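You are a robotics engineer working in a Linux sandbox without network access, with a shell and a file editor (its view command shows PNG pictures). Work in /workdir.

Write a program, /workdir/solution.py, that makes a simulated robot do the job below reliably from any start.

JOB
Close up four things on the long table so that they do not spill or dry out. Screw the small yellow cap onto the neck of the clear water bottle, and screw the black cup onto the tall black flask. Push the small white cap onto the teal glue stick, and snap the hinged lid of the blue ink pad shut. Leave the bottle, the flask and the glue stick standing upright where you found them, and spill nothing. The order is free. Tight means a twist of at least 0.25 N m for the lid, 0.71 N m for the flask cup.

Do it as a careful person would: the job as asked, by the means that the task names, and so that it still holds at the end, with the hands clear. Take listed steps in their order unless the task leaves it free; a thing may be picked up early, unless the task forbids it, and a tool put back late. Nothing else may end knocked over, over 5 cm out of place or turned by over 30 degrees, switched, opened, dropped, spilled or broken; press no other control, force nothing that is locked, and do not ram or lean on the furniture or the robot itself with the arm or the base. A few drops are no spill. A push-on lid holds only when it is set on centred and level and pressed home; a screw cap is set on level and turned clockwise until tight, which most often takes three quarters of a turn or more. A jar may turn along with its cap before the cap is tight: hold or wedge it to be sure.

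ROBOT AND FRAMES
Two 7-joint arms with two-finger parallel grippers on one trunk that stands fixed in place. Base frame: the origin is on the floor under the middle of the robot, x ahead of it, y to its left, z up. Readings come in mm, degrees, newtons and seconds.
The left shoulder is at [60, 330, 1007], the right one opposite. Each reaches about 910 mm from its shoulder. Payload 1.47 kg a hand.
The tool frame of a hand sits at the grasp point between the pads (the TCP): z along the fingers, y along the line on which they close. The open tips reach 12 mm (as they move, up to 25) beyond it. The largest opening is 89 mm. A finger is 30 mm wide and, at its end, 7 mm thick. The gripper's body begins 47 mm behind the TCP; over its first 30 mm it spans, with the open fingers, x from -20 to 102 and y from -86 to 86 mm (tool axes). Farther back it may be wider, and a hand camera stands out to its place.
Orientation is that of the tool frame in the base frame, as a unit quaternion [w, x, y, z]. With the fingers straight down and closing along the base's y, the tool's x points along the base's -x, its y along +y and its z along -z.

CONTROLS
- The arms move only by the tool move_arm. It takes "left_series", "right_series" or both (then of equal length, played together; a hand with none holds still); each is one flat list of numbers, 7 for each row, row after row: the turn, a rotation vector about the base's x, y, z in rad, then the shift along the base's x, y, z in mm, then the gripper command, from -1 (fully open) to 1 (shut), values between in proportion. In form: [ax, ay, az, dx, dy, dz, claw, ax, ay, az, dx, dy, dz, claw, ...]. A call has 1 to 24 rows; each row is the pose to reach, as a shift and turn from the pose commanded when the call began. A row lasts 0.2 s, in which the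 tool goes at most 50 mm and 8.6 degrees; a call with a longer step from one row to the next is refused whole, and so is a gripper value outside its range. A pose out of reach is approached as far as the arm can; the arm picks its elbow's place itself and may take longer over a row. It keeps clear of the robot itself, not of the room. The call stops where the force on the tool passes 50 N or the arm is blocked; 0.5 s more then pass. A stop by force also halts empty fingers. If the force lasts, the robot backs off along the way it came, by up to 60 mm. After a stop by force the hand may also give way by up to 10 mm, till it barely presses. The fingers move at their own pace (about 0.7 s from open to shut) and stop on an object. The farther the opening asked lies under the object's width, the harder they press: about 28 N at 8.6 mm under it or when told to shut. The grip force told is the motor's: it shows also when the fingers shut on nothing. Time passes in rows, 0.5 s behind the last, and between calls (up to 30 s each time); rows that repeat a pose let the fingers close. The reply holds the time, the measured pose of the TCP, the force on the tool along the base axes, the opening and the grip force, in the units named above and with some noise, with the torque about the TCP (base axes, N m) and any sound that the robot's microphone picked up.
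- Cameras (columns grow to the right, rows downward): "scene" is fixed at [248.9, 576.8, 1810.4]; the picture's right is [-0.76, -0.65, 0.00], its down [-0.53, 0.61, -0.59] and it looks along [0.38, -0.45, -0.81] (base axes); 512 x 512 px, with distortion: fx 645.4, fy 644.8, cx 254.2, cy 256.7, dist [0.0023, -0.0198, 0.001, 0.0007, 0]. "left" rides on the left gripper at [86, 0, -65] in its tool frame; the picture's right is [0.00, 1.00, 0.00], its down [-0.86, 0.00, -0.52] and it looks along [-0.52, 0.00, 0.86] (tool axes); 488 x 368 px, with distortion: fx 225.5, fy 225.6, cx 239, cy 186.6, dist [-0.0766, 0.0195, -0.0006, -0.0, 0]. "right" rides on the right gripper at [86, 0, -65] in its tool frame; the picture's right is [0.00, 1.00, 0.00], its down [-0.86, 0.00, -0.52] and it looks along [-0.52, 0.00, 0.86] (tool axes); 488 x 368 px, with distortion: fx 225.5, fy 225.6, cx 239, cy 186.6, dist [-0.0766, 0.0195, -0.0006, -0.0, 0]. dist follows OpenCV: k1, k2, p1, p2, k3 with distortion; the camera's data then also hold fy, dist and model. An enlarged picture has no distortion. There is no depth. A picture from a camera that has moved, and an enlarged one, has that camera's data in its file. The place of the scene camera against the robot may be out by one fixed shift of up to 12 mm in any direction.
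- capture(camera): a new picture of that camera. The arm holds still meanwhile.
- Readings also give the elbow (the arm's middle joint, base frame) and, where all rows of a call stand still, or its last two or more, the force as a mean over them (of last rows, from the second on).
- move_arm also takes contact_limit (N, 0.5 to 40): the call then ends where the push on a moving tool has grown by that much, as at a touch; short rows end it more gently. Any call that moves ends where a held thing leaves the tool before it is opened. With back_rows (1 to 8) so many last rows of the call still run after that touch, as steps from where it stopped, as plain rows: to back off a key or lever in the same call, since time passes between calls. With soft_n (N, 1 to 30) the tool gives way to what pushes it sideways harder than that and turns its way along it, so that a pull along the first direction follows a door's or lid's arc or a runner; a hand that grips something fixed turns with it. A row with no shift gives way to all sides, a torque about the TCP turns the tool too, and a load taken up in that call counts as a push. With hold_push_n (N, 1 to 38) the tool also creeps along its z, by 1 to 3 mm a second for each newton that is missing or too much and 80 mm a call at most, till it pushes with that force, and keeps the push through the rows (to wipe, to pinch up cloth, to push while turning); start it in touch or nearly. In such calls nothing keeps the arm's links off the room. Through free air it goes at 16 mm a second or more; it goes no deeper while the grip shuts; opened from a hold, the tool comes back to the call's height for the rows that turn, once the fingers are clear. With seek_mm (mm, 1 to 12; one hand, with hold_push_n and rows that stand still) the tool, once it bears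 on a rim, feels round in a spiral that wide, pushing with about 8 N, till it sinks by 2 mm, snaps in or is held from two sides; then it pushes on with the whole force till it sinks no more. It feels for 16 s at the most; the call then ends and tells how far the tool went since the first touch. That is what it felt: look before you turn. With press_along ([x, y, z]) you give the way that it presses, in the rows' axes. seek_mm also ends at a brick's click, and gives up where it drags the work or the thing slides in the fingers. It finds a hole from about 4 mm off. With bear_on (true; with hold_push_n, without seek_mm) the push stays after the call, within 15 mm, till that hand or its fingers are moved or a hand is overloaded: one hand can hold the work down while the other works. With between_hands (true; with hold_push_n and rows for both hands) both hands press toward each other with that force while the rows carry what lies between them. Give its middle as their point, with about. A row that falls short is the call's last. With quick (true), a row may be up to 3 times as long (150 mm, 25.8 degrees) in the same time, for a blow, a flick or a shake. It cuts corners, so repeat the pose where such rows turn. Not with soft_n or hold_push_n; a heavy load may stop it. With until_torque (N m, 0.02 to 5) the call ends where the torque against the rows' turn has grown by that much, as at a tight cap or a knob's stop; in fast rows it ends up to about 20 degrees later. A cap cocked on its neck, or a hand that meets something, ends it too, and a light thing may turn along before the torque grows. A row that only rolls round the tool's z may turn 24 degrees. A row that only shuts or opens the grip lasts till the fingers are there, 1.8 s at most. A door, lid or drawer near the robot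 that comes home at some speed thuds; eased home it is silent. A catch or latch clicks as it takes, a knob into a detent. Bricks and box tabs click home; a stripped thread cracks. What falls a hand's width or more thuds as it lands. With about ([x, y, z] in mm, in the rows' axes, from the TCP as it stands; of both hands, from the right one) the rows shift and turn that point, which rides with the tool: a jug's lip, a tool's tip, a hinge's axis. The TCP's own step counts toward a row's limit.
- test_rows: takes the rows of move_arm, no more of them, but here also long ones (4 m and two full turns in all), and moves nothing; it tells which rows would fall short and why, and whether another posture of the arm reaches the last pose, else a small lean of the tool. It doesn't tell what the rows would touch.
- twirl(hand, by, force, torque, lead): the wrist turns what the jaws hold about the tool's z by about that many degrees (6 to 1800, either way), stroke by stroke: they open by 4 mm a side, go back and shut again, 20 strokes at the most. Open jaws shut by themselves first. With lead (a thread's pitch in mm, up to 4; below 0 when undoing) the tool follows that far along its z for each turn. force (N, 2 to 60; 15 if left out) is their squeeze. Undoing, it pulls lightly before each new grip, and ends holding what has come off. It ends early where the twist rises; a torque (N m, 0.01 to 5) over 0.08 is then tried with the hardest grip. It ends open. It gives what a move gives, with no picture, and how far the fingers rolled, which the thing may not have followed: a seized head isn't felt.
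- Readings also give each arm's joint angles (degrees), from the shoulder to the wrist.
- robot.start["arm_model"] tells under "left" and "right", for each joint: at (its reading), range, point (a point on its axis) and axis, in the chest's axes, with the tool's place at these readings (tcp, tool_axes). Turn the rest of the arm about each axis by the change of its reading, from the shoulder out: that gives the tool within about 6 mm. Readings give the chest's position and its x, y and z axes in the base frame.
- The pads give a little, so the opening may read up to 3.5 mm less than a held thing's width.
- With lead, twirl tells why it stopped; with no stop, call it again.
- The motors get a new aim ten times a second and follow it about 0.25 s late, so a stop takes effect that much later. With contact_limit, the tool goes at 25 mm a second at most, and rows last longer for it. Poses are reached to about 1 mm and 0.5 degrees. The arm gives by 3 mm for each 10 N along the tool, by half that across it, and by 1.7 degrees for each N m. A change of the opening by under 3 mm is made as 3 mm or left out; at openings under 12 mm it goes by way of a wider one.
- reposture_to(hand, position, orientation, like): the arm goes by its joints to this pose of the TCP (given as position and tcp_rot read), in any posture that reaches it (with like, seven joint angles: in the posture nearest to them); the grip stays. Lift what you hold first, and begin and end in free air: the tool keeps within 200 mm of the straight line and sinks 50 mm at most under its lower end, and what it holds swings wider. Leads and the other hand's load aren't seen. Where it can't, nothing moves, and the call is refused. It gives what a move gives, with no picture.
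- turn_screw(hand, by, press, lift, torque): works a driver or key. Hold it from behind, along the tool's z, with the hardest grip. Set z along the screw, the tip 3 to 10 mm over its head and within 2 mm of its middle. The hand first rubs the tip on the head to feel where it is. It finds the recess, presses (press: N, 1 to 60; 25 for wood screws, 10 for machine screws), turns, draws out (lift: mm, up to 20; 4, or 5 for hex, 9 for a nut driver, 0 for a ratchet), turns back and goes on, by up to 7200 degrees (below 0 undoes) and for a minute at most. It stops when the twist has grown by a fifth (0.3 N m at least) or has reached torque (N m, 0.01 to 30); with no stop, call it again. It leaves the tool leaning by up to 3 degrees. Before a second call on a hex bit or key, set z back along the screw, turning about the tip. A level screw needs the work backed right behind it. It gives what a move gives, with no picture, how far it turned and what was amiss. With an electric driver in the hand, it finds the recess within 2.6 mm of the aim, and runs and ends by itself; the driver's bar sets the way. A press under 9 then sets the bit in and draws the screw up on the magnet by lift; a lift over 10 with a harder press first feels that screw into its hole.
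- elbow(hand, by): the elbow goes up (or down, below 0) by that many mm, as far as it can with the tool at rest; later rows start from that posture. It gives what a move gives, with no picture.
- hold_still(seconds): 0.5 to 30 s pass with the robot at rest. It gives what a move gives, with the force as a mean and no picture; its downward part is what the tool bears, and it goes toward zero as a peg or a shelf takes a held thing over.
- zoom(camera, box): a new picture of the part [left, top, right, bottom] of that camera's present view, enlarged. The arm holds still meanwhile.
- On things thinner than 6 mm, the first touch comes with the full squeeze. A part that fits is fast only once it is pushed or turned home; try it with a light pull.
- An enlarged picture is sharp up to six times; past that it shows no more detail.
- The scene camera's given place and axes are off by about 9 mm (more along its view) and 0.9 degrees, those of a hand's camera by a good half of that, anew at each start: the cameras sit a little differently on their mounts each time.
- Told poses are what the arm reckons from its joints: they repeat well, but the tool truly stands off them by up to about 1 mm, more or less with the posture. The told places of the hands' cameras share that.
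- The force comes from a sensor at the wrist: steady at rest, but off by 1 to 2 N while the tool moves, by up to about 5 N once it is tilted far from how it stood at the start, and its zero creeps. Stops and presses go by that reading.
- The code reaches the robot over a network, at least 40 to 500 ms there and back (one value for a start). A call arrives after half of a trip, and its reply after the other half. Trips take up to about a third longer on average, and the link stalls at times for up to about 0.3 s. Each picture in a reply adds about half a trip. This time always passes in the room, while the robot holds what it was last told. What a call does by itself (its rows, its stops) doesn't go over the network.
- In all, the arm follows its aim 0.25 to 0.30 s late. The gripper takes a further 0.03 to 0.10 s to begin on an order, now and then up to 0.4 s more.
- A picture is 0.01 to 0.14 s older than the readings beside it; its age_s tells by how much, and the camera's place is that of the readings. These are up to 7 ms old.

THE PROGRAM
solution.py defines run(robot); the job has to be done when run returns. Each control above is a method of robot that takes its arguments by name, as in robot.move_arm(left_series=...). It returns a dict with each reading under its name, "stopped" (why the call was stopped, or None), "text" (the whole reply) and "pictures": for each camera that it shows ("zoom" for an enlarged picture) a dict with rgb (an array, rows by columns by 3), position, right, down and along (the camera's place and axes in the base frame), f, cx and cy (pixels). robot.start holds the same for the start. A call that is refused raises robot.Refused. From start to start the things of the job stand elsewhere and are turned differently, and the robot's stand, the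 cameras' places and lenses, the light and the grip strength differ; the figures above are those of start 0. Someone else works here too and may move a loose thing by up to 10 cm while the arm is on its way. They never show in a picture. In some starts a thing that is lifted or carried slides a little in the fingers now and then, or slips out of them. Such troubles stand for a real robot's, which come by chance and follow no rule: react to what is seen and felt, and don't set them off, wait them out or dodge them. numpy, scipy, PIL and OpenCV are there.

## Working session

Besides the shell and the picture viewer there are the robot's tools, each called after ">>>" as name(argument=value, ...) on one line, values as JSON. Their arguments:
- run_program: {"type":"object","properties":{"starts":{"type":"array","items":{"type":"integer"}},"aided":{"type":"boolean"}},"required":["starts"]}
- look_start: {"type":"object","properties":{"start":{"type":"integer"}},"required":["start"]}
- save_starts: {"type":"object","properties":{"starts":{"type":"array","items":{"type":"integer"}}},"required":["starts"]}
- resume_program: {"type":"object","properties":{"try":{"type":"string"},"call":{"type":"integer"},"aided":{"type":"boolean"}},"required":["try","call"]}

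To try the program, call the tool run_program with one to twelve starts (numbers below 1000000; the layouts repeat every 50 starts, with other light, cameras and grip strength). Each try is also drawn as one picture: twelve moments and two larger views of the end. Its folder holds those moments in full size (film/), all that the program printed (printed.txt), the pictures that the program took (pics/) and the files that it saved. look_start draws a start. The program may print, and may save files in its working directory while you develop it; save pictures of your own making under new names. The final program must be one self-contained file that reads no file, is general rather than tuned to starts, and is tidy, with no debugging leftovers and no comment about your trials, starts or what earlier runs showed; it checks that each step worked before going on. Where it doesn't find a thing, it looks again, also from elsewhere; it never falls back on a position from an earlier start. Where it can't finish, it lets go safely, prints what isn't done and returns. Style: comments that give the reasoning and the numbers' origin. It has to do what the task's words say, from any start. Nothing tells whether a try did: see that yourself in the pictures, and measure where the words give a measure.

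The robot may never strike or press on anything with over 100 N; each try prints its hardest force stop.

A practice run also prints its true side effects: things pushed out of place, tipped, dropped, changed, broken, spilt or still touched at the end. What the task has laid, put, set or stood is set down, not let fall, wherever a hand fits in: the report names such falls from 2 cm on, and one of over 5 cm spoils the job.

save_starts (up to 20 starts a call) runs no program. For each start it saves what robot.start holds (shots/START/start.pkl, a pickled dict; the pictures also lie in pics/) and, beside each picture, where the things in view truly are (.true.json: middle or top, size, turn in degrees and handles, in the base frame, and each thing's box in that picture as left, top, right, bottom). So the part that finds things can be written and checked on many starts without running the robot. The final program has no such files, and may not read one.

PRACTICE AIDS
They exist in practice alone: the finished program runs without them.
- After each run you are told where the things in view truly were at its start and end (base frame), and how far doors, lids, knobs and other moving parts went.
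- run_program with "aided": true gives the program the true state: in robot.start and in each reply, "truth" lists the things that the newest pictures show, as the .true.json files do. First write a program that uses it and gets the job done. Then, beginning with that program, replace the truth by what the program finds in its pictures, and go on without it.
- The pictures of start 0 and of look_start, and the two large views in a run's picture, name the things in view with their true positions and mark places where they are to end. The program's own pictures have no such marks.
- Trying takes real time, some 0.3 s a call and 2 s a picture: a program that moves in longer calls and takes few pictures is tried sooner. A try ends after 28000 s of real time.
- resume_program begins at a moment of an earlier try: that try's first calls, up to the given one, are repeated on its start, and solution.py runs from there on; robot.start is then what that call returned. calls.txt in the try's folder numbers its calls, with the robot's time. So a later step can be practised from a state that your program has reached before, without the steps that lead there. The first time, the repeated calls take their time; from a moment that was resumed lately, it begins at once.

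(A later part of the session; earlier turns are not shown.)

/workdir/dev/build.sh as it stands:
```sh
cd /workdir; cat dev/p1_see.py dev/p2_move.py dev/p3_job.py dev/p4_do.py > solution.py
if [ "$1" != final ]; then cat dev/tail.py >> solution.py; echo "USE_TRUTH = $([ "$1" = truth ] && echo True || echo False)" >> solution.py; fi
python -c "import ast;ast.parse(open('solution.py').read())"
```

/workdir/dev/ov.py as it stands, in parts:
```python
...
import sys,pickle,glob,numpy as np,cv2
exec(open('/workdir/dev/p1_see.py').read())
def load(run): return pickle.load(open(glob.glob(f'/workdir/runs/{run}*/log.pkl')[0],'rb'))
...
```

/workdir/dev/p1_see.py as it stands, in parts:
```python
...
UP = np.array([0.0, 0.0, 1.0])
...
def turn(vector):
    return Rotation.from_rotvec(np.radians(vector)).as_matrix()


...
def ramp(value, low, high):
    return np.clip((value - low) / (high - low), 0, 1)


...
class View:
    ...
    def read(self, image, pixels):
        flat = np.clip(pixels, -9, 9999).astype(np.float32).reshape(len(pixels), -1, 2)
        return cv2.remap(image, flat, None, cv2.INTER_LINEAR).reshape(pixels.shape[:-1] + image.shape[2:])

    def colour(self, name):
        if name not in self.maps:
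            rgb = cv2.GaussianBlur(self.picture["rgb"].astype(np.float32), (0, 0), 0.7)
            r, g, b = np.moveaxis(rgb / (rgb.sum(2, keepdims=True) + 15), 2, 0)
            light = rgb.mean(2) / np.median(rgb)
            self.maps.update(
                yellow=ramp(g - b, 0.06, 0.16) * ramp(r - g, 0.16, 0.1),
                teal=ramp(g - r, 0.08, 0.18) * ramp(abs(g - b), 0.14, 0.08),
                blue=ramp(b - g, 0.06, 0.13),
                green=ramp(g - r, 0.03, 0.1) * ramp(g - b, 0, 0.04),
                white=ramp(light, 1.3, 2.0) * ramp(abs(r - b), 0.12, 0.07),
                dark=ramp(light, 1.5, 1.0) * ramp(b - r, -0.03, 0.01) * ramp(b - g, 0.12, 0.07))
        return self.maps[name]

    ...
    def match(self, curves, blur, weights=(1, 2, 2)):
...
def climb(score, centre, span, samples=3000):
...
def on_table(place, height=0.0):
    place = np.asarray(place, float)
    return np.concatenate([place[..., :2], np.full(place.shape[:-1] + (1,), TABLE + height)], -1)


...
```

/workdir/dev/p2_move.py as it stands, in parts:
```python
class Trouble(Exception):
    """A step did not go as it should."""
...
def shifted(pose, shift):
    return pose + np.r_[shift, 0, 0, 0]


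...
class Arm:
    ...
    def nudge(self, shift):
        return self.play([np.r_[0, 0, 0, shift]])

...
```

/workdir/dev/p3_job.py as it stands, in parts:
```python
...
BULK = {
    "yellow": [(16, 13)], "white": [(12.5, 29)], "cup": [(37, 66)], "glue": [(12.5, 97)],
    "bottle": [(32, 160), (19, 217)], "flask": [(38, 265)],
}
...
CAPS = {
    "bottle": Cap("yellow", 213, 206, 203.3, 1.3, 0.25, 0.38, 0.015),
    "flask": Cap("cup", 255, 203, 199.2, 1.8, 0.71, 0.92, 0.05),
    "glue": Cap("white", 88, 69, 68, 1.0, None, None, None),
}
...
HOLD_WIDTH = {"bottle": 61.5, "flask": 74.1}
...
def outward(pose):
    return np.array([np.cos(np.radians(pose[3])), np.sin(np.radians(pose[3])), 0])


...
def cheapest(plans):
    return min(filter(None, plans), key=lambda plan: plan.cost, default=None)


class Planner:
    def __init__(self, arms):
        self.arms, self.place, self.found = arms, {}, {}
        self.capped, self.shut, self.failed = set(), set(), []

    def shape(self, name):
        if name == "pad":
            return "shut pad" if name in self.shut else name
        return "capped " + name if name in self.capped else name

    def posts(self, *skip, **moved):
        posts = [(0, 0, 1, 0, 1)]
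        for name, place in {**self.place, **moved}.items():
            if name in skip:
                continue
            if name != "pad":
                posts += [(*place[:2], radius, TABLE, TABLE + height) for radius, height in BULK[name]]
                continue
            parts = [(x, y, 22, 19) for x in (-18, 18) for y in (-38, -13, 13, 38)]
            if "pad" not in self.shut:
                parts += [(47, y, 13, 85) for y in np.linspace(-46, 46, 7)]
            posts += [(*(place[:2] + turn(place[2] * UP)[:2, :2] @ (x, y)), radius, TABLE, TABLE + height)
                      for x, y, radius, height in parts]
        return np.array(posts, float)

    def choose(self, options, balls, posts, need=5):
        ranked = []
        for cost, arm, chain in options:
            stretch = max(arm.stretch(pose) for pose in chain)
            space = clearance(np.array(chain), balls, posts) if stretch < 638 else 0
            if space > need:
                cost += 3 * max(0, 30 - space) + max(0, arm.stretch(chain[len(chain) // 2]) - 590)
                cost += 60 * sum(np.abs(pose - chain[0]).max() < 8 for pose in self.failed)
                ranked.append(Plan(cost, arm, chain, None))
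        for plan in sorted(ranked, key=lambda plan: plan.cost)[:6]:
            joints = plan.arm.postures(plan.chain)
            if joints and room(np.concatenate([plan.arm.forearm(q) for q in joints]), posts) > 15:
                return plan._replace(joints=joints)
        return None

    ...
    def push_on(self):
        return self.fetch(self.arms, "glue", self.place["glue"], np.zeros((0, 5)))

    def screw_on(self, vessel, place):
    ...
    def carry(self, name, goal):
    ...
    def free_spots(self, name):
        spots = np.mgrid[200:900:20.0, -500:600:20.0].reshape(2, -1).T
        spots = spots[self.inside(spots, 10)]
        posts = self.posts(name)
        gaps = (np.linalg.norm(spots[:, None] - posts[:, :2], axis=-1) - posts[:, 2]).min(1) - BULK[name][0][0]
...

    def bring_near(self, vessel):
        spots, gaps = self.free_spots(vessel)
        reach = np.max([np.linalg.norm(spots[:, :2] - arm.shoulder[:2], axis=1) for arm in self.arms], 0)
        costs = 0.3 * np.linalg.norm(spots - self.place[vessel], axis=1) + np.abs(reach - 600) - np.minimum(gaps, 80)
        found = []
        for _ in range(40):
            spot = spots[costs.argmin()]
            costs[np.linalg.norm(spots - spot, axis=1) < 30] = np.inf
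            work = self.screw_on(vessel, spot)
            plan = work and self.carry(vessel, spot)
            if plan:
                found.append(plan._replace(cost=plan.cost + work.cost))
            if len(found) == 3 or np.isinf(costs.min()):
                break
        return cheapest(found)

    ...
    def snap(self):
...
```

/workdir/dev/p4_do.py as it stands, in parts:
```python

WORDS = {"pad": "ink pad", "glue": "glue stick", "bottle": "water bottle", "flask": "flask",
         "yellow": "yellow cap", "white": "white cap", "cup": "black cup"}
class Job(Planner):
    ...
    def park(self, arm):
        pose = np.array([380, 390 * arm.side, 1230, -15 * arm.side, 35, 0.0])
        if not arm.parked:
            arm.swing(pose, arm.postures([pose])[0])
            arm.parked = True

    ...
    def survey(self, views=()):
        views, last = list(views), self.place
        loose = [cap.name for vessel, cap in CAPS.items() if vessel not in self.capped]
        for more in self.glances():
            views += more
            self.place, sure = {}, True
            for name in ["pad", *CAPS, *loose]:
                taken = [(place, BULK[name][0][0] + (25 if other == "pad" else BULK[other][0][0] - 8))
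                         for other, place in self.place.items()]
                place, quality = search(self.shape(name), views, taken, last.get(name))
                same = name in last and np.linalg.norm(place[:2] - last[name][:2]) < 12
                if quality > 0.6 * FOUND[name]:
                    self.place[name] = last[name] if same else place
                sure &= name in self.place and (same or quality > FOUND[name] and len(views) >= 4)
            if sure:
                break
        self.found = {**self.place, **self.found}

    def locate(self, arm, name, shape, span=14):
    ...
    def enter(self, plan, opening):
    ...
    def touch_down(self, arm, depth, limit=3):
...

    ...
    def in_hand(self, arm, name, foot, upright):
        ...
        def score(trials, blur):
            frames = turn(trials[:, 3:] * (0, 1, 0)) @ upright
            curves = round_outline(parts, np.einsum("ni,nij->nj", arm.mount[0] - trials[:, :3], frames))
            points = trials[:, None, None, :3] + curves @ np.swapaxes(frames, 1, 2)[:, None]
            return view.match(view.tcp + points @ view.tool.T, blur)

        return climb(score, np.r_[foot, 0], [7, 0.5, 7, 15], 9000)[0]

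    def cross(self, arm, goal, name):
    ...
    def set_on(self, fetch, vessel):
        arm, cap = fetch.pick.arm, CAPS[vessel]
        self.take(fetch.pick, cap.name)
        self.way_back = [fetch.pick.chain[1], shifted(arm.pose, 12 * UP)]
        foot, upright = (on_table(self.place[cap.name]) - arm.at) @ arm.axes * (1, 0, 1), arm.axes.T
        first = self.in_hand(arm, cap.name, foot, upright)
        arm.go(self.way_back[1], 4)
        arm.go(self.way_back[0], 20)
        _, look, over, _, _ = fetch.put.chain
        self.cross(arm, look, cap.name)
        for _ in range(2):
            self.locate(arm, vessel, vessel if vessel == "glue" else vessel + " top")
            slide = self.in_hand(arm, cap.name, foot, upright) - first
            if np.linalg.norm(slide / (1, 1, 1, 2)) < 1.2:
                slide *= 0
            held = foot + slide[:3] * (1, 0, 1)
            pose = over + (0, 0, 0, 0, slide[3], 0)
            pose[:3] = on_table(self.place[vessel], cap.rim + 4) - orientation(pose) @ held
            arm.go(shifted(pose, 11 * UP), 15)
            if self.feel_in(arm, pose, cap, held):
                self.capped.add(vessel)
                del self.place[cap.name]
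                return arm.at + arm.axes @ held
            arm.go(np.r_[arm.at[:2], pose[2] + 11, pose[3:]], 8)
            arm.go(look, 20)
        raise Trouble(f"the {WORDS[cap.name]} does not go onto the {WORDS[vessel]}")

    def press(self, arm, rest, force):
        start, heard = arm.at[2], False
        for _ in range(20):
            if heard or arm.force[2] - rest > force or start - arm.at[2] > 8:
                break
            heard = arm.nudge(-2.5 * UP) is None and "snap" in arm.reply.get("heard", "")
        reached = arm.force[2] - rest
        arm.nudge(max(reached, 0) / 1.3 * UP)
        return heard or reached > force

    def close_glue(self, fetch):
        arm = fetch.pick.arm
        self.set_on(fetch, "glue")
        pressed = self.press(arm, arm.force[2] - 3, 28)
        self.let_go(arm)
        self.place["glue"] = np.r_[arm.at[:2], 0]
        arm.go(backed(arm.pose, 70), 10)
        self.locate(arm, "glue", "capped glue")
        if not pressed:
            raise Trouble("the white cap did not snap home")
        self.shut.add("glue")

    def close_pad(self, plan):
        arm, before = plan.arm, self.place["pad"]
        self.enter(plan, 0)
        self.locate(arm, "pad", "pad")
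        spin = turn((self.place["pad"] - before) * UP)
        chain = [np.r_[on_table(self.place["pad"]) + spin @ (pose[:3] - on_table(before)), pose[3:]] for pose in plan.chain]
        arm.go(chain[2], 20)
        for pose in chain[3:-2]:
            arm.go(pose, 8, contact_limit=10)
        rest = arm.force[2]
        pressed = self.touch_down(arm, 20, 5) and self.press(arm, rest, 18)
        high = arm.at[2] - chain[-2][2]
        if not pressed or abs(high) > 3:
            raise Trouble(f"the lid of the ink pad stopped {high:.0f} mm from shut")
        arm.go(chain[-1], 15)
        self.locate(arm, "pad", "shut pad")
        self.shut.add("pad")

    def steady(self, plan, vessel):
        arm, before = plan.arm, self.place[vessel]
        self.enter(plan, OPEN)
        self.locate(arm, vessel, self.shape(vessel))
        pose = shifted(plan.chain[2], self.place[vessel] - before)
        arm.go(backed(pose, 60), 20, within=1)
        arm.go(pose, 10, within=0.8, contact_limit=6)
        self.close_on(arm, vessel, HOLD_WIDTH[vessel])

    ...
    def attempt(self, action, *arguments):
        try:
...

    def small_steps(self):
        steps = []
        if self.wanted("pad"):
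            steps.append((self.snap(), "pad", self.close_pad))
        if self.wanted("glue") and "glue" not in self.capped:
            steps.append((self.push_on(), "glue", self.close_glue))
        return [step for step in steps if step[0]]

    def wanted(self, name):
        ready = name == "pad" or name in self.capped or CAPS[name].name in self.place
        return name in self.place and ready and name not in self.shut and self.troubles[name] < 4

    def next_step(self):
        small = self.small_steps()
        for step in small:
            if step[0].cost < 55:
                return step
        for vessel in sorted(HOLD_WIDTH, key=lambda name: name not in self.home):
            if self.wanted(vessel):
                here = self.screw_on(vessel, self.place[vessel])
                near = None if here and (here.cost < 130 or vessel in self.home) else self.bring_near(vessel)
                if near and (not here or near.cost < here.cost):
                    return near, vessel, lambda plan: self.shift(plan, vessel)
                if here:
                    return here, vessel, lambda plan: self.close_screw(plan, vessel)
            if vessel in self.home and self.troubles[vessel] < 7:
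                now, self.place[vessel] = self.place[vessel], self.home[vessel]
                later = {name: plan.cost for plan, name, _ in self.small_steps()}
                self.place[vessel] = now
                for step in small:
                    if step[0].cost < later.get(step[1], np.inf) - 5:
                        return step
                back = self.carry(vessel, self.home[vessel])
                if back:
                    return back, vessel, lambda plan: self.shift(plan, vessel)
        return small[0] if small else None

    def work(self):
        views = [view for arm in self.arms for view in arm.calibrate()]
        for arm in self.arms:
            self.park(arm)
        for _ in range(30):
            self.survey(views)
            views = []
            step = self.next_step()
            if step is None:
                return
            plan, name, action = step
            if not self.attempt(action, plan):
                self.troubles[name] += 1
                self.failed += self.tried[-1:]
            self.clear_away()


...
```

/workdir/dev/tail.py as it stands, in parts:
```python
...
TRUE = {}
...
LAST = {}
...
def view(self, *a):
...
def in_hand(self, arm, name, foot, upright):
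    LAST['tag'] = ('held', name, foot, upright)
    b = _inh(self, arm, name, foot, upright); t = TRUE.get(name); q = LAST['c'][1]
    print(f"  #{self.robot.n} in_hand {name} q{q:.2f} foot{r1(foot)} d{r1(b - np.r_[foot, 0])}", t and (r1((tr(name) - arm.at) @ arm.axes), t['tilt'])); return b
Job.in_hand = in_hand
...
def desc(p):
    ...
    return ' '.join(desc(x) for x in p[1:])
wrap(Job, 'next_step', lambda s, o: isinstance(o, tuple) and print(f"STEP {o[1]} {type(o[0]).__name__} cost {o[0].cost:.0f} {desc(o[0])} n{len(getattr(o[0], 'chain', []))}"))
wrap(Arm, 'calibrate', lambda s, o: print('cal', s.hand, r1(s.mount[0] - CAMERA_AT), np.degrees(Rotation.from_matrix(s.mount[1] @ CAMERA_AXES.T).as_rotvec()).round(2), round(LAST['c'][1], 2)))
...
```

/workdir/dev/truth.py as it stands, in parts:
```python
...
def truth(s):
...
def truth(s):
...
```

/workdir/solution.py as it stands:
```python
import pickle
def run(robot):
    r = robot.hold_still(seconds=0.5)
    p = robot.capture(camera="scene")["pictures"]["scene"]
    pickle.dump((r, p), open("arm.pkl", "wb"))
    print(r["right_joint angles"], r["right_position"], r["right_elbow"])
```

```bash
cd /workdir; python - <<'EOF'
p='dev/p1_see.py'; s=open(p).read()
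s=s.replace("dark=ramp(light, 1.5, 1.0) * ramp(b - r, -0.03, 0.01) * ramp(b - g, 0.12, 0.07))","dark=np.maximum(ramp(light, 0.7, 0.45), ramp(light, 1.5, 1.0) * ramp(b - r, -0.03, 0.01))\n                * ramp(b - g, 0.12, 0.07))")
open(p,'w').write(s)

p='dev/p3_job.py'; s=open(p).read()
s=s.replace('''return "shut pad" if name in self.shut else name''','''return "shut pad" if name in self.capped else name''').replace('''if "pad" not in self.shut:''','''if "pad" not in self.capped:''')
s=s.replace("key=lambda plan: plan.cost)[:6]:","key=lambda plan: plan.cost)[:12]:")
open(p,'w').write(s)

p='dev/p4_do.py'; s=open(p).read()
s=s.replace('''        pose = np.array([380, 390 * arm.side, 1230, -15 * arm.side, 35, 0.0])
''','''        ahead = np.mean([place[0] for place in self.found.values()] or 600)
        pose = np.array([np.clip(ahead - 200, 340, 460), 390 * arm.side, 1230, -15 * arm.side, 38, 0.0])
''')
s=s.replace("np.linalg.norm(place[:2] - last[name][:2]) < 12","np.linalg.norm(place[:2] - last[name][:2]) < 8")
s=s.replace('''            return view.match(view.tcp + points @ view.tool.T, blur)

        return climb(score, np.r_[foot, 0], [7, 0.5, 7, 15], 9000)[0]
''','''            strayed = np.abs(trials - np.r_[foot, 0]) @ (0.005, 0.1, 0.012, 0.006)
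            return view.match(view.tcp + points @ view.tool.T, blur) - np.minimum(strayed, 0.08)

        near, wide = (climb(score, np.r_[foot, 0], span, 6000) for span in ([2, 0, 2, 4], [8, 0, 8, 16]))
        best, _ = max(near, wide, key=lambda found: found[1])
        return best[:3], best[3]
''').replace("(0.005, 0.1, 0.012, 0.006)","(0.005, 0, 0.012, 0.006)")
s=s.replace('''        first = self.in_hand(arm, cap.name, foot, upright)
''','').replace('''            slide = self.in_hand(arm, cap.name, foot, upright) - first
            if np.linalg.norm(slide / (1, 1, 1, 2)) < 1.2:
                slide *= 0
            held = foot + slide[:3] * (1, 0, 1)
            pose = over + (0, 0, 0, 0, slide[3], 0)
''','''            held, lean = self.in_hand(arm, cap.name, foot, upright)
            pose = over + (0, 0, 0, 0, lean * (abs(lean) > 2), 0)
''')
a=s.index("    def press("); b=s.index("    def close_glue(")
s=s[:a]+'''    def press(self, arm, rest, force):
        start = arm.at[2]
        for _ in range(20):
            arm.nudge(-2.5 * UP)
            reached, lowest = arm.force[2] - rest, arm.at[2]
            snapped = "snap" in arm.reply.get("heard", "")
            if snapped or reached > force or start - lowest > 8:
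                break
        arm.nudge(max(reached, 0) / 1.5 * UP)
        return lowest if snapped or reached > force else np.inf

'''+s[b:]
s=s.replace('''        self.set_on(fetch, "glue")
        pressed = self.press(arm, arm.force[2] - 3, 28)
''','''        self.set_on(fetch, "glue")
        pressed = self.press(arm, arm.force[2], 28) < np.inf
''')
a=s.index("    def close_pad("); b=s.index("    def steady(")
s=s[:a]+'''    def close_pad(self, plan):
        arm, before = plan.arm, self.place["pad"]
        self.enter(plan, 0)
        self.locate(arm, "pad", self.shape("pad"))
        spin = turn((self.place["pad"] - before) * UP)
        chain = [np.r_[on_table(self.place["pad"]) + spin @ (pose[:3] - on_table(before)), pose[3:]]
                 for pose in plan.chain]
        arm.go(chain[2], 20)
        for pose in chain[3:-2]:
            arm.go(pose, 8, contact_limit=10)
        self.capped.add("pad")
        rest = arm.force[2]
        self.touch_down(arm, 20, 5)
        high = self.press(arm, rest, 18) - chain[-2][2]
        if high > 1:
            raise Trouble("the lid of the ink pad is not pressed home")
        arm.go(chain[-1], 15)
        self.locate(arm, "pad", "shut pad")
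        self.shut.add("pad")

'''+s[b:]
s=s.replace('''        self.locate(arm, vessel, self.shape(vessel))
        pose = shifted(plan.chain[2], self.place[vessel] - before)
''','''        self.locate(arm, vessel, vessel + " side")
        ahead = outward(plan.chain[2])
        farther = (self.place[vessel] - before) @ ahead
        if not -8 < farther < 22:
            raise Trouble(f"the {WORDS[vessel]} is not where it was")
        self.place[vessel] = self.place[vessel] - farther * ahead
        pose = shifted(plan.chain[2], self.place[vessel] - before)
''')
a=s.index("    def small_steps("); b=s.index("    def work(")
s=s[:a]+'''    def wanted(self, name):
        ready = name == "pad" or name in self.capped or CAPS[name].name in self.place
        return name in self.place and ready and name not in self.shut and self.troubles[name] < 4

    def closing(self, name):
        if not self.wanted(name):
            return None
        if name == "pad":
            plan = self.snap()
            return plan and Step(plan.cost, name, self.close_pad, plan)
        if name == "glue":
            plan = name not in self.capped and self.push_on()
            return plan and Step(plan.cost, name, self.close_glue, plan)
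        here = self.screw_on(name, self.place[name])
        near = None if here and (here.cost < 130 or name in self.home) else self.bring_near(name)
        plan = cheapest([here, near])
        return plan and Step(plan.cost, name, self.close_screw if plan is here else self.shift, plan)

    def supposing(self, vessel, place, name):
        now, self.place[vessel] = self.place[vessel], place
        step = self.closing(name)
        self.place[vessel] = now
        return step.cost if step else np.inf

    def moving(self, vessel, place):
        plan = self.troubles[vessel] < 7 and self.carry(vessel, place)
        return plan and Step(plan.cost, vessel, self.shift, plan)

    def make_room(self, name):
        needs = [self.place[n] for n in (name, name in CAPS and CAPS[name].name) if n in self.place]
        for vessel in HOLD_WIDTH:
            if vessel == name or vessel not in self.place or self.troubles[name] > 3:
                continue
            spots, gaps = self.free_spots(vessel)
            far = np.min([np.linalg.norm(spots - need, axis=1) for need in needs], 0)
            costs = 0.3 * np.linalg.norm(spots - self.place[vessel], axis=1) - np.minimum(far, 260) - gaps
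            for spot in spread(spots, costs, 3, 80):
                step = self.supposing(vessel, spot, name) < np.inf and self.moving(vessel, spot)
                if step:
                    self.troubles[name] += 1
                    return step
        return None

    def next_step(self):
        small = cheapest(map(self.closing, ("pad", "glue")))
        if small and small.cost < 55:
            return small
        for vessel, home in self.home.items():
            if vessel not in self.place:
                continue
            for name in sorted(("pad", *CAPS), key=lambda name: name != vessel):
                step = self.closing(name)
                slack = 100 if name in HOLD_WIDTH else 5
                if step and (name == vessel or step.cost + slack < self.supposing(vessel, home, name)):
                    return step
        steps = itertools.chain((self.moving(vessel, home) for vessel, home in reversed(self.home.items())
                                 if vessel in self.place),
                                map(self.closing, HOLD_WIDTH), [small],
                                map(self.make_room, filter(self.wanted, ("pad", *CAPS))))
        return next(filter(None, steps), None)

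'''+s[b:]
s=s.replace('''            plan, name, action = step
            if not self.attempt(action, plan):
                self.troubles[name] += 1
''','''            if not self.attempt(step.action, step.plan, step.name):
                self.troubles[step.name] += 1
''')
s=s.replace("def close_glue(self, fetch):","def close_glue(self, fetch, name):").replace("def close_pad(self, plan):","def close_pad(self, plan, name):")
s=s.replace('WORDS = {','Step = namedtuple("Step", "cost name action plan")\nWORDS = {')
open(p,'w').write(s)

p='dev/p3_job.py'; s=open(p).read()
s=s.replace('''        for _ in range(40):
            spot = spots[costs.argmin()]
            costs[np.linalg.norm(spots - spot, axis=1) < 30] = np.inf
''','''        for spot in spread(spots, costs, 40, 30):
''').replace("if len(found) == 3 or np.isinf(costs.min()):","if len(found) == 3:")
s=s.replace('''class Planner:''','''def spread(spots, costs, count, apart):
    for _ in range(count):
        if len(spots):
            best = spots[costs.argmin()]
            rest = np.linalg.norm(spots - best, axis=1) >= apart
            spots, costs = spots[rest], costs[rest]
            yield best


class Planner:''')
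open(p,'w').write(s)

p='dev/tail.py'; s=open(p).read()
s=s.replace('''print(f"STEP {o[1]} {type(o[0]).__name__} cost {o[0].cost:.0f} {desc(o[0])} n{len(getattr(o[0], 'chain', []))}")''','''print(f"STEP {o.name} {o.action.__name__} cost {o.cost:.0f} {desc(o.plan)} n{len(getattr(o.plan, 'chain', []))}")''')
s=s.replace("t = TRUE.get(name); q = LAST['c'][1]","t = TRUE.get(name); q = LAST['c'][1]; b = np.r_[b[0], b[1]]").replace("t['tilt'])); return b","t['tilt'])); return b[:3], b[3]")
open(p,'w').write(s)
EOF
cat > dev/t_plan.py <<'EOF'
import sys,pickle,time,types; sys.path.insert(0,'dev')
exec(''.join(open(f'dev/{p}.py').read() for p in ('p1_see','p2_move','p3_job','p4_do')))
from truth import truth
def world(s,moved):
    st=pickle.load(open(f'shots/{s%50}/start.pkl','rb')); T,_=truth(s)
    P=Job(types.SimpleNamespace(start=st)); P.place={k:np.r_[v,0] for k,v in T.items()}; P.found=dict(P.place); n=''
    if moved:
        R=np.random.default_rng(s); n=R.choice(['white','yellow','cup','glue','bottle','flask','pad'],p=[.2,.2,.2,.1,.1,.1,.1])
        while 1:
            a=R.uniform(0,7); p=P.place[n]+R.uniform(40,100)*np.array([np.cos(a),np.sin(a),0]); po=P.posts(n)
            if (np.linalg.norm(po[:,:2]-p[:2],axis=1)-po[:,2]).min()>(65 if n=='pad' else BULK[n][0][0])+15 and -110<p[0]-T['pad'][0]<220: break
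        P.place[n]=p
    return P,n
for s in eval(sys.argv[1]):
    P,n=world(s,len(sys.argv)>2); t0=time.time(); o=[f'{s}{n}']
    for _ in range(16):
        st=P.next_step()
        if not st: break
        a=st.action.__name__; n=st.name
        if a=='shift':
            c=st.plan.chain; P.home.setdefault(n,P.place[n]); P.place[n]=np.r_[c[-3][:2],0]; back=np.linalg.norm(P.place[n]-P.home[n])<15
            if back: del P.home[n]
            lift=c[3][2]-c[2][2]; o.append(f"{n[0]}{'<' if back else '>'}{'' if lift<20 else f'L{lift:.0f}'}")
        else:
            P.shut.add(n); P.capped.add(n); o.append(f'{n.upper()[0]}{st.cost:.0f}')
            if n in CAPS: del P.place[CAPS[n].name]
    print(' '.join(o),f'{time.time()-t0:.0f}s','' if len(P.shut)==4 and not P.home else '  FAIL',flush=True)
EOF
export OMP_NUM_THREADS=1 OPENBLAS_NUM_THREADS=1; python dev/t_plan.py "range(0,25)" > /tmp/p1.txt 2>&1 & python dev/t_plan.py "range(25,50)" > /tmp/p2.txt 2>&1; wait; paste /tmp/p1.txt /tmp/p2.txt | column -t -s$'\t'
```

```text
bash: column: command not found
```

```bash
cd /workdir; cat /tmp/p1.txt /tmp/p2.txt
```

```text
0 P9 G32 b> B124 b< f> F73 f< 15s 
1 P0 G0 b> B120 b< F98 6s 
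2 P0 b> B120 b< F117 G62 13s 
3 P9 G32 b> B124 b< f> F73 f< 14s 
4 P0 G0 b> B128 b< f> F73 f< 13s 
5 P9 G40 B124 f> F77 f< 6s 
6 P9 G40 b> B122 b< f> F73 f< 13s 
7 G9 P15 b> B123 b< f> F73 f< 14s 
8 G20 P39 b> B121 b< f> F137 f< 16s 
9 P18 G20 b> B120 b< f> F96 f< 13s 
10 P9 G32 b> B124 b< f> F73 f< 11s 
11 G8 P9 b> B122 b< f> F177 f< 13s 
12 G0 b> B123 P90 b< f> F76 f< 22s 
13 P9 G20 b> B120 b< F77 6s 
14 P9 G41 b> B122 b< F124 7s 
15 P0 G20 b> B121 b< f> F77 f< 13s 
16 P0 G20 b> B120 b< F119 7s 
17 P36 G20 b> B121 b< f> F81 f< 17s 
18 P9 G50 b> B124 b< f> F104 f< 16s 
19 P9 G34 b> B124 b< f> F87 f< 10s 
20 G20 P52 b> B121 b< f> F85 f< 15s 
21 P34 B128 F109 G74 6s 
22 P17 G20 b> B120 b< F117 8s 
23 b> B120 b< f> F96 f< P59 G68 41s 
24 G0 P11 B123 F84 3s 
25 G4 P14 B124 f> F77 f< 8s 
26 P0 G12 b> B120 b< F124 9s 
27 G0 P9 b>L45 B122 b< f> F177 f< 16s 
28 P9 G13 b> B122 b< f> F77 f< 12s 
29 P9 G38 b> B124 b< f> F73 f< 13s 
30 P21 G27 B120 f> F73 f< 7s 
31 G0 P46 b> B121 b< f> F78 f< 15s 
32 P50 G20 b> B120 b< f> F77 f< 12s 
33 P0 G20 b> B120 b< f> F103 f< 15s 
34 P0 G0 b> B128 b< f> F77 f< 15s 
35 P9 G41 b> B124 b< f> F73 f< 13s 
36 P9 G24 b> B124 b< f> F77 f< 11s 
37 P0 G20 b> B120 b< f>L45 F96 f<L45 17s 
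38 P9 G20 b> B124 b< f> F73 f< 14s 
39 P12 G26 b> B124 b< f> F82 f< 14s 
40 P0 G20 b> B120 b< f> F77 f< 13s 
41 P15 b>L45 B124 b< f> F102 f< G138 18s 
42 P0 G0 b> B120 b< f> F85 f< 15s 
43 P39 b> B122 b< f>L45 F77 f<L45 G69 26s 
44 P16 G22 B124 F91 4s 
45 P9 B130 f> F105 f< G200 9s 
46 P0 G0 b> B120 b< f> F77 f< 13s 
47 P9 G17 b> B124 b< f> F127 f< 12s 
48 P15 b> B132 b< f> F105 f< G65 22s 
49 P9 G34 B124 f> F73 f< 5s 
```

```bash
cd /workdir; python - <<'EOF'
p='dev/p4_do.py'; s=open(p).read()
a=s.index("    def make_room("); b=s.index("    def next_step(")
s=s[:a]+'''    def with_room(self, name):
        step = self.closing(name)
        cost = step.cost if step else np.inf
        if not self.wanted(name) or cost < 120 or step and name in HOLD_WIDTH:
            return step
        needs = [self.place[n] for n in (name, name in CAPS and CAPS[name].name) if n in self.place]
        for vessel in HOLD_WIDTH.keys() & self.place.keys() - {name}:
            spots, gaps = self.free_spots(vessel)
            far = np.min([np.linalg.norm(spots - need, axis=1) for need in needs], 0)
            costs = 0.3 * np.linalg.norm(spots - self.place[vessel], axis=1) - np.minimum(far, 260) - np.minimum(gaps, 80)
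            for spot in spread(spots, costs, 3, 80):
                aside = self.supposing(vessel, spot, name) + 70 < cost and self.moving(vessel, spot)
                if aside:
                    self.troubles[name] += 1
                    return aside
        return step

'''+s[b:]
s=s.replace('''                                map(self.closing, HOLD_WIDTH), [small],
                                map(self.make_room, filter(self.wanted, ("pad", *CAPS))))''','''                                map(self.closing, HOLD_WIDTH), map(self.with_room, ("pad", *CAPS)))''')
open(p,'w').write(s)
EOF
export OMP_NUM_THREADS=1 OPENBLAS_NUM_THREADS=1; python dev/t_plan.py "[45,41]"; bash dev/build.sh log; (python dev/t_plan.py "range(0,100)" m > /tmp/p1.txt 2>&1 &)
```

```text
45 P9 B130 f> F105 f< b>L45 G0 b<L45 14s 
41 P15 b>L45 B124 b< f> F102 f< G138 20s 
```

>>> run_program(starts=[45,41,23,27,11,43,37,8], aided=true)

```text
start 45: the program ran to its end; ended at 538 s after 279 calls; force stops 0; side effects: none; picture: runs/022_start45/film.png
truly, at the start (base frame, mm): water bottle middle [640.0, 236.0, 826.0], turned -83.0 degrees; vacuum flask middle [739.0, -269.0, 846.0], turned 24.0 degrees; glue stick middle [657.0, 303.0, 764.0], turned -74.0 degrees; ink pad lid middle [717.0, -60.0, 764.0], turned to 100.0 degrees (shut 0.0, open 174.0)
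truly, at the end (base frame, mm): water bottle middle [640.0, 237.0, 826.0], turned -79.0 degrees; vacuum flask middle [738.0, -270.0, 846.0], turned 23.0 degrees; glue stick middle [659.0, 302.0, 764.0], turned -74.0 degrees; ink pad lid middle [671.0, -59.0, 734.0], turned to -0.0 degrees (shut 0.0, open 174.0); lid middle [640.0, 237.0, 930.0], turned -111.0 degrees; flask cup middle [738.0, -270.0, 952.0], turned -26.0 degrees
truly, parts that move: ink pad lid turns from 0 (shut) to 174 (open) degrees: 100 at the start, -0 to 100 on the way, -0 at the end; kitchen scale tare button slides from 0 (shut) to 2 (open) mm: -0 at the start, -0 to -0 on the way, -0 at the end; dial turns from 0 (shut) to 355 (open) degrees: 0 at the start, 0 to 0 on the way, 0 at the end

start 41: the program ran to its end; ended at 808 s after 390 calls; force stops 0; side effects: none; picture: runs/022_start41/film.png
truly, at the start (base frame, mm): water bottle middle [645.0, 527.0, 826.0], turned 176.0 degrees; vacuum flask middle [772.0, -184.0, 846.0], turned 94.0 degrees; glue stick middle [851.0, -74.0, 764.0], turned 79.0 degrees; ink pad lid middle [717.0, -60.0, 764.0], turned to 100.0 degrees (shut 0.0, open 174.0)
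truly, at the end (base frame, mm): water bottle middle [645.0, 528.0, 826.0], turned 176.0 degrees; vacuum flask middle [773.0, -184.0, 846.0], turned 96.0 degrees; glue stick middle [852.0, -74.0, 764.0], turned 79.0 degrees; ink pad lid middle [672.0, -59.0, 734.0], turned to -0.0 degrees (shut 0.0, open 174.0); lid middle [645.0, 528.0, 930.0], turned -110.0 degrees
truly, parts that move: ink pad lid turns from 0 (shut) to 174 (open) degrees: 100 at the start, -0 to 100 on the way, -0 at the end; kitchen scale tare button slides from 0 (shut) to 2 (open) mm: -0 at the start, -0 to -0 on the way, -0 at the end; dial turns from 0 (shut) to 355 (open) degrees: 0 at the start, 0 to 0 on the way, 0 at the end

start 23: the program ran to its end; ended at 613 s after 307 calls; force stops 0; side effects: none; picture: runs/022_start23/film.png
truly, at the start (base frame, mm): water bottle middle [680.0, 160.0, 826.0], turned 162.0 degrees; vacuum flask middle [801.0, -87.0, 846.0], turned 142.0 degrees; glue stick middle [709.0, -118.0, 764.0], turned 89.0 degrees; ink pad lid middle [667.0, -110.0, 764.0], turned to 100.0 degrees (shut 0.0, open 174.0)
truly, at the end (base frame, mm): water bottle middle [680.0, 161.0, 826.0], turned 161.0 degrees; vacuum flask middle [802.0, -87.0, 846.0], turned 138.0 degrees; glue stick middle [711.0, -120.0, 764.0], turned 89.0 degrees; ink pad lid middle [620.0, -110.0, 734.0], turned to -0.0 degrees (shut 0.0, open 174.0); lid middle [680.0, 161.0, 930.0], turned -87.0 degrees
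truly, parts that move: ink pad lid turns from 0 (shut) to 174 (open) degrees: 100 at the start, -0 to 100 on the way, -0 at the end; kitchen scale tare button slides from 0 (shut) to 2 (open) mm: -0 at the start, -0 to -0 on the way, -0 at the end; dial turns from 0 (shut) to 355 (open) degrees: 0 at the start, 0 to 0 on the way, 0 at the end

start 27: the program ran to its end; ended at 618 s after 369 calls; force stops 0; side effects: none; picture: runs/022_start27/film.png
truly, at the start (base frame, mm): water bottle middle [675.0, 561.0, 826.0], turned -154.0 degrees; vacuum flask middle [710.0, -286.0, 846.0], turned 174.0 degrees; glue stick middle [649.0, 280.0, 764.0], turned -139.0 degrees; ink pad lid middle [667.0, -10.0, 764.0], turned to 100.0 degrees (shut 0.0, open 174.0)
truly, at the end (base frame, mm): water bottle middle [672.0, 562.0, 826.0], turned -154.0 degrees; vacuum flask middle [709.0, -286.0, 846.0], turned 175.0 degrees; glue stick middle [649.0, 280.0, 764.0], turned -139.0 degrees; ink pad lid middle [620.0, -11.0, 734.0], turned to -0.0 degrees (shut 0.0, open 174.0); flask cup middle [709.0, -286.0, 952.0], turned -91.0 degrees; lid middle [672.0, 562.0, 930.0], turned -84.0 degrees
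truly, parts that move: ink pad lid turns from 0 (shut) to 174 (open) degrees: 100 at the start, -0 to 100 on the way, -0 at the end; kitchen scale tare button slides from 0 (shut) to 2 (open) mm: -0 at the start, -0 to -0 on the way, -0 at the end; dial turns from 0 (shut) to 355 (open) degrees: 0 at the start, 0 to 0 on the way, 0 at the end

start 11: the program ran to its end; ended at 535 s after 310 calls; force stops 0; side effects: none; picture: runs/022_start11/film.png
truly, at the start (base frame, mm): water bottle middle [722.0, 314.0, 826.0], turned -101.0 degrees; vacuum flask middle [736.0, -185.0, 846.0], turned -17.0 degrees; glue stick middle [693.0, 137.0, 764.0], turned -37.0 degrees; ink pad lid middle [667.0, -10.0, 764.0], turned to 100.0 degrees (shut 0.0, open 174.0)
truly, at the end (base frame, mm): water bottle middle [722.0, 315.0, 826.0], turned -102.0 degrees; vacuum flask middle [735.0, -185.0, 846.0], turned -19.0 degrees; glue stick middle [694.0, 136.0, 764.0], turned -37.0 degrees; ink pad lid middle [621.0, -11.0, 734.0], turned to -0.0 degrees (shut 0.0, open 174.0); lid middle [722.0, 315.0, 930.0], turned -89.0 degrees; flask cup middle [735.0, -185.0, 952.0], turned -110.0 degrees
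truly, parts that move: ink pad lid turns from 0 (shut) to 174 (open) degrees: 100 at the start, -0 to 100 on the way, -0 at the end; kitchen scale tare button slides from 0 (shut) to 2 (open) mm: -0 at the start, -0 to -0 on the way, -0 at the end; dial turns from 0 (shut) to 355 (open) degrees: 0 at the start, 0 to 0 on the way, 0 at the end

start 43: the program ran to its end; ended at 568 s after 300 calls; force stops 0; side effects: none; picture: runs/022_start43/film.png
truly, at the start (base frame, mm): water bottle middle [800.0, 240.0, 826.0], turned -90.0 degrees; vacuum flask middle [716.0, -62.0, 846.0], turned 108.0 degrees; glue stick middle [663.0, -141.0, 764.0], turned -94.0 degrees; ink pad lid middle [667.0, -10.0, 764.0], turned to 100.0 degrees (shut 0.0, open 174.0)
truly, at the end (base frame, mm): water bottle middle [802.0, 236.0, 826.0], turned -88.0 degrees; vacuum flask middle [719.0, -62.0, 846.0], turned 98.0 degrees; glue stick middle [664.0, -141.0, 764.0], turned -94.0 degrees; ink pad lid middle [620.0, -10.0, 734.0], turned to -0.0 degrees (shut 0.0, open 174.0)
truly, parts that move: ink pad lid turns from 0 (shut) to 174 (open) degrees: 100 at the start, -0 to 100 on the way, -0 at the end; kitchen scale tare button slides from 0 (shut) to 2 (open) mm: -0 at the start, -0 to -0 on the way, -0 at the end; dial turns from 0 (shut) to 355 (open) degrees: 0 at the start, 0 to 0 on the way, 0 at the end

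start 37: the program ran to its end; ended at 662 s after 289 calls; force stops 0; side effects: none; picture: runs/022_start37/film.png
truly, at the start (base frame, mm): water bottle middle [610.0, 452.0, 826.0], turned 101.0 degrees; vacuum flask middle [644.0, -475.0, 846.0], turned -30.0 degrees; glue stick middle [769.0, 286.0, 764.0], turned -46.0 degrees; ink pad lid middle [667.0, -110.0, 764.0], turned to 100.0 degrees (shut 0.0, open 174.0)
truly, at the end (base frame, mm): water bottle middle [610.0, 455.0, 826.0], turned 101.0 degrees; vacuum flask middle [644.0, -475.0, 846.0], turned -32.0 degrees; glue stick middle [770.0, 286.0, 764.0], turned -47.0 degrees; ink pad lid middle [621.0, -109.0, 734.0], turned to -0.0 degrees (shut 0.0, open 174.0); lid middle [610.0, 455.0, 930.0], turned -85.0 degrees; flask cup middle [644.0, -475.0, 952.0], turned -64.0 degrees
truly, parts that move: ink pad lid turns from 0 (shut) to 174 (open) degrees: 100 at the start, -0 to 100 on the way, -0 at the end; kitchen scale tare button slides from 0 (shut) to 2 (open) mm: -0 at the start, -0 to -0 on the way, -0 at the end; dial turns from 0 (shut) to 355 (open) degrees: 0 at the start, 0 to 0 on the way, 0 at the end

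start 8: the program ran to its end; ended at 567 s after 277 calls; force stops 0; side effects: none; picture: runs/022_start8/film.png
truly, at the start (base frame, mm): water bottle middle [614.0, 585.0, 826.0], turned -62.0 degrees; vacuum flask middle [735.0, -110.0, 846.0], turned 140.0 degrees; glue stick middle [773.0, 319.0, 764.0], turned 42.0 degrees; ink pad lid middle [667.0, -60.0, 764.0], turned to 100.0 degrees (shut 0.0, open 174.0)
truly, at the end (base frame, mm): water bottle middle [614.0, 586.0, 826.0], turned -63.0 degrees; vacuum flask middle [734.0, -110.0, 846.0], turned 140.0 degrees; glue stick middle [774.0, 319.0, 764.0], turned 42.0 degrees; ink pad lid middle [620.0, -61.0, 734.0], turned to -0.0 degrees (shut 0.0, open 174.0); lid middle [614.0, 586.0, 930.0], turned -87.0 degrees
truly, parts that move: ink pad lid turns from 0 (shut) to 174 (open) degrees: 100 at the start, -0 to 100 on the way, -0 at the end; kitchen scale tare button slides from 0 (shut) to 2 (open) mm: -0 at the start, -0 to -0 on the way, -0 at the end; dial turns from 0 (shut) to 355 (open) degrees: 0 at the start, 0 to 0 on the way, 0 at the end
```

```bash
cd /workdir; ls runs | tail -3; ls runs/022; for d in runs/022/*/; do echo == $d; grep -E "Trouble|tight with|All four|Not done" $d/printed.txt | cut -c1-200; done; grep -c . /tmp/p1.txt; grep FAIL /tmp/p1.txt | head -20; wc -l dev/p*.py dev/tail.py
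```

```text
022_start43
022_start45
022_start8
== runs/022/*/
84
5flask P9 G40 B124 42s   FAIL
9flask P0 G20 b> B120 b< 29s   FAIL
17flask P36 G20 b> B121 b< 40s   FAIL
28flask P9 G13 b> B122 b< 48s   FAIL
37bottle P0 G20 f>L45 F96 f<L45 84s   FAIL
47bottle P9 G17 f> F127 f< 39s   FAIL
50bottle P9 G32 f> F73 f< 41s   FAIL
55flask P9 G40 B124 25s   FAIL
56bottle P9 G13 f> F73 f< 49s   FAIL
81cup G0 P46 b> B121 b< 6s   FAIL
  266 dev/p1_see.py
  245 dev/p2_move.py
  229 dev/p3_job.py
  407 dev/p4_do.py
   23 dev/plan.py
   79 dev/tail.py
 1249 totalls: cannot access 'runs/022': No such file or directory
grep: runs/022/*//printed.txt: No such file or directory
```

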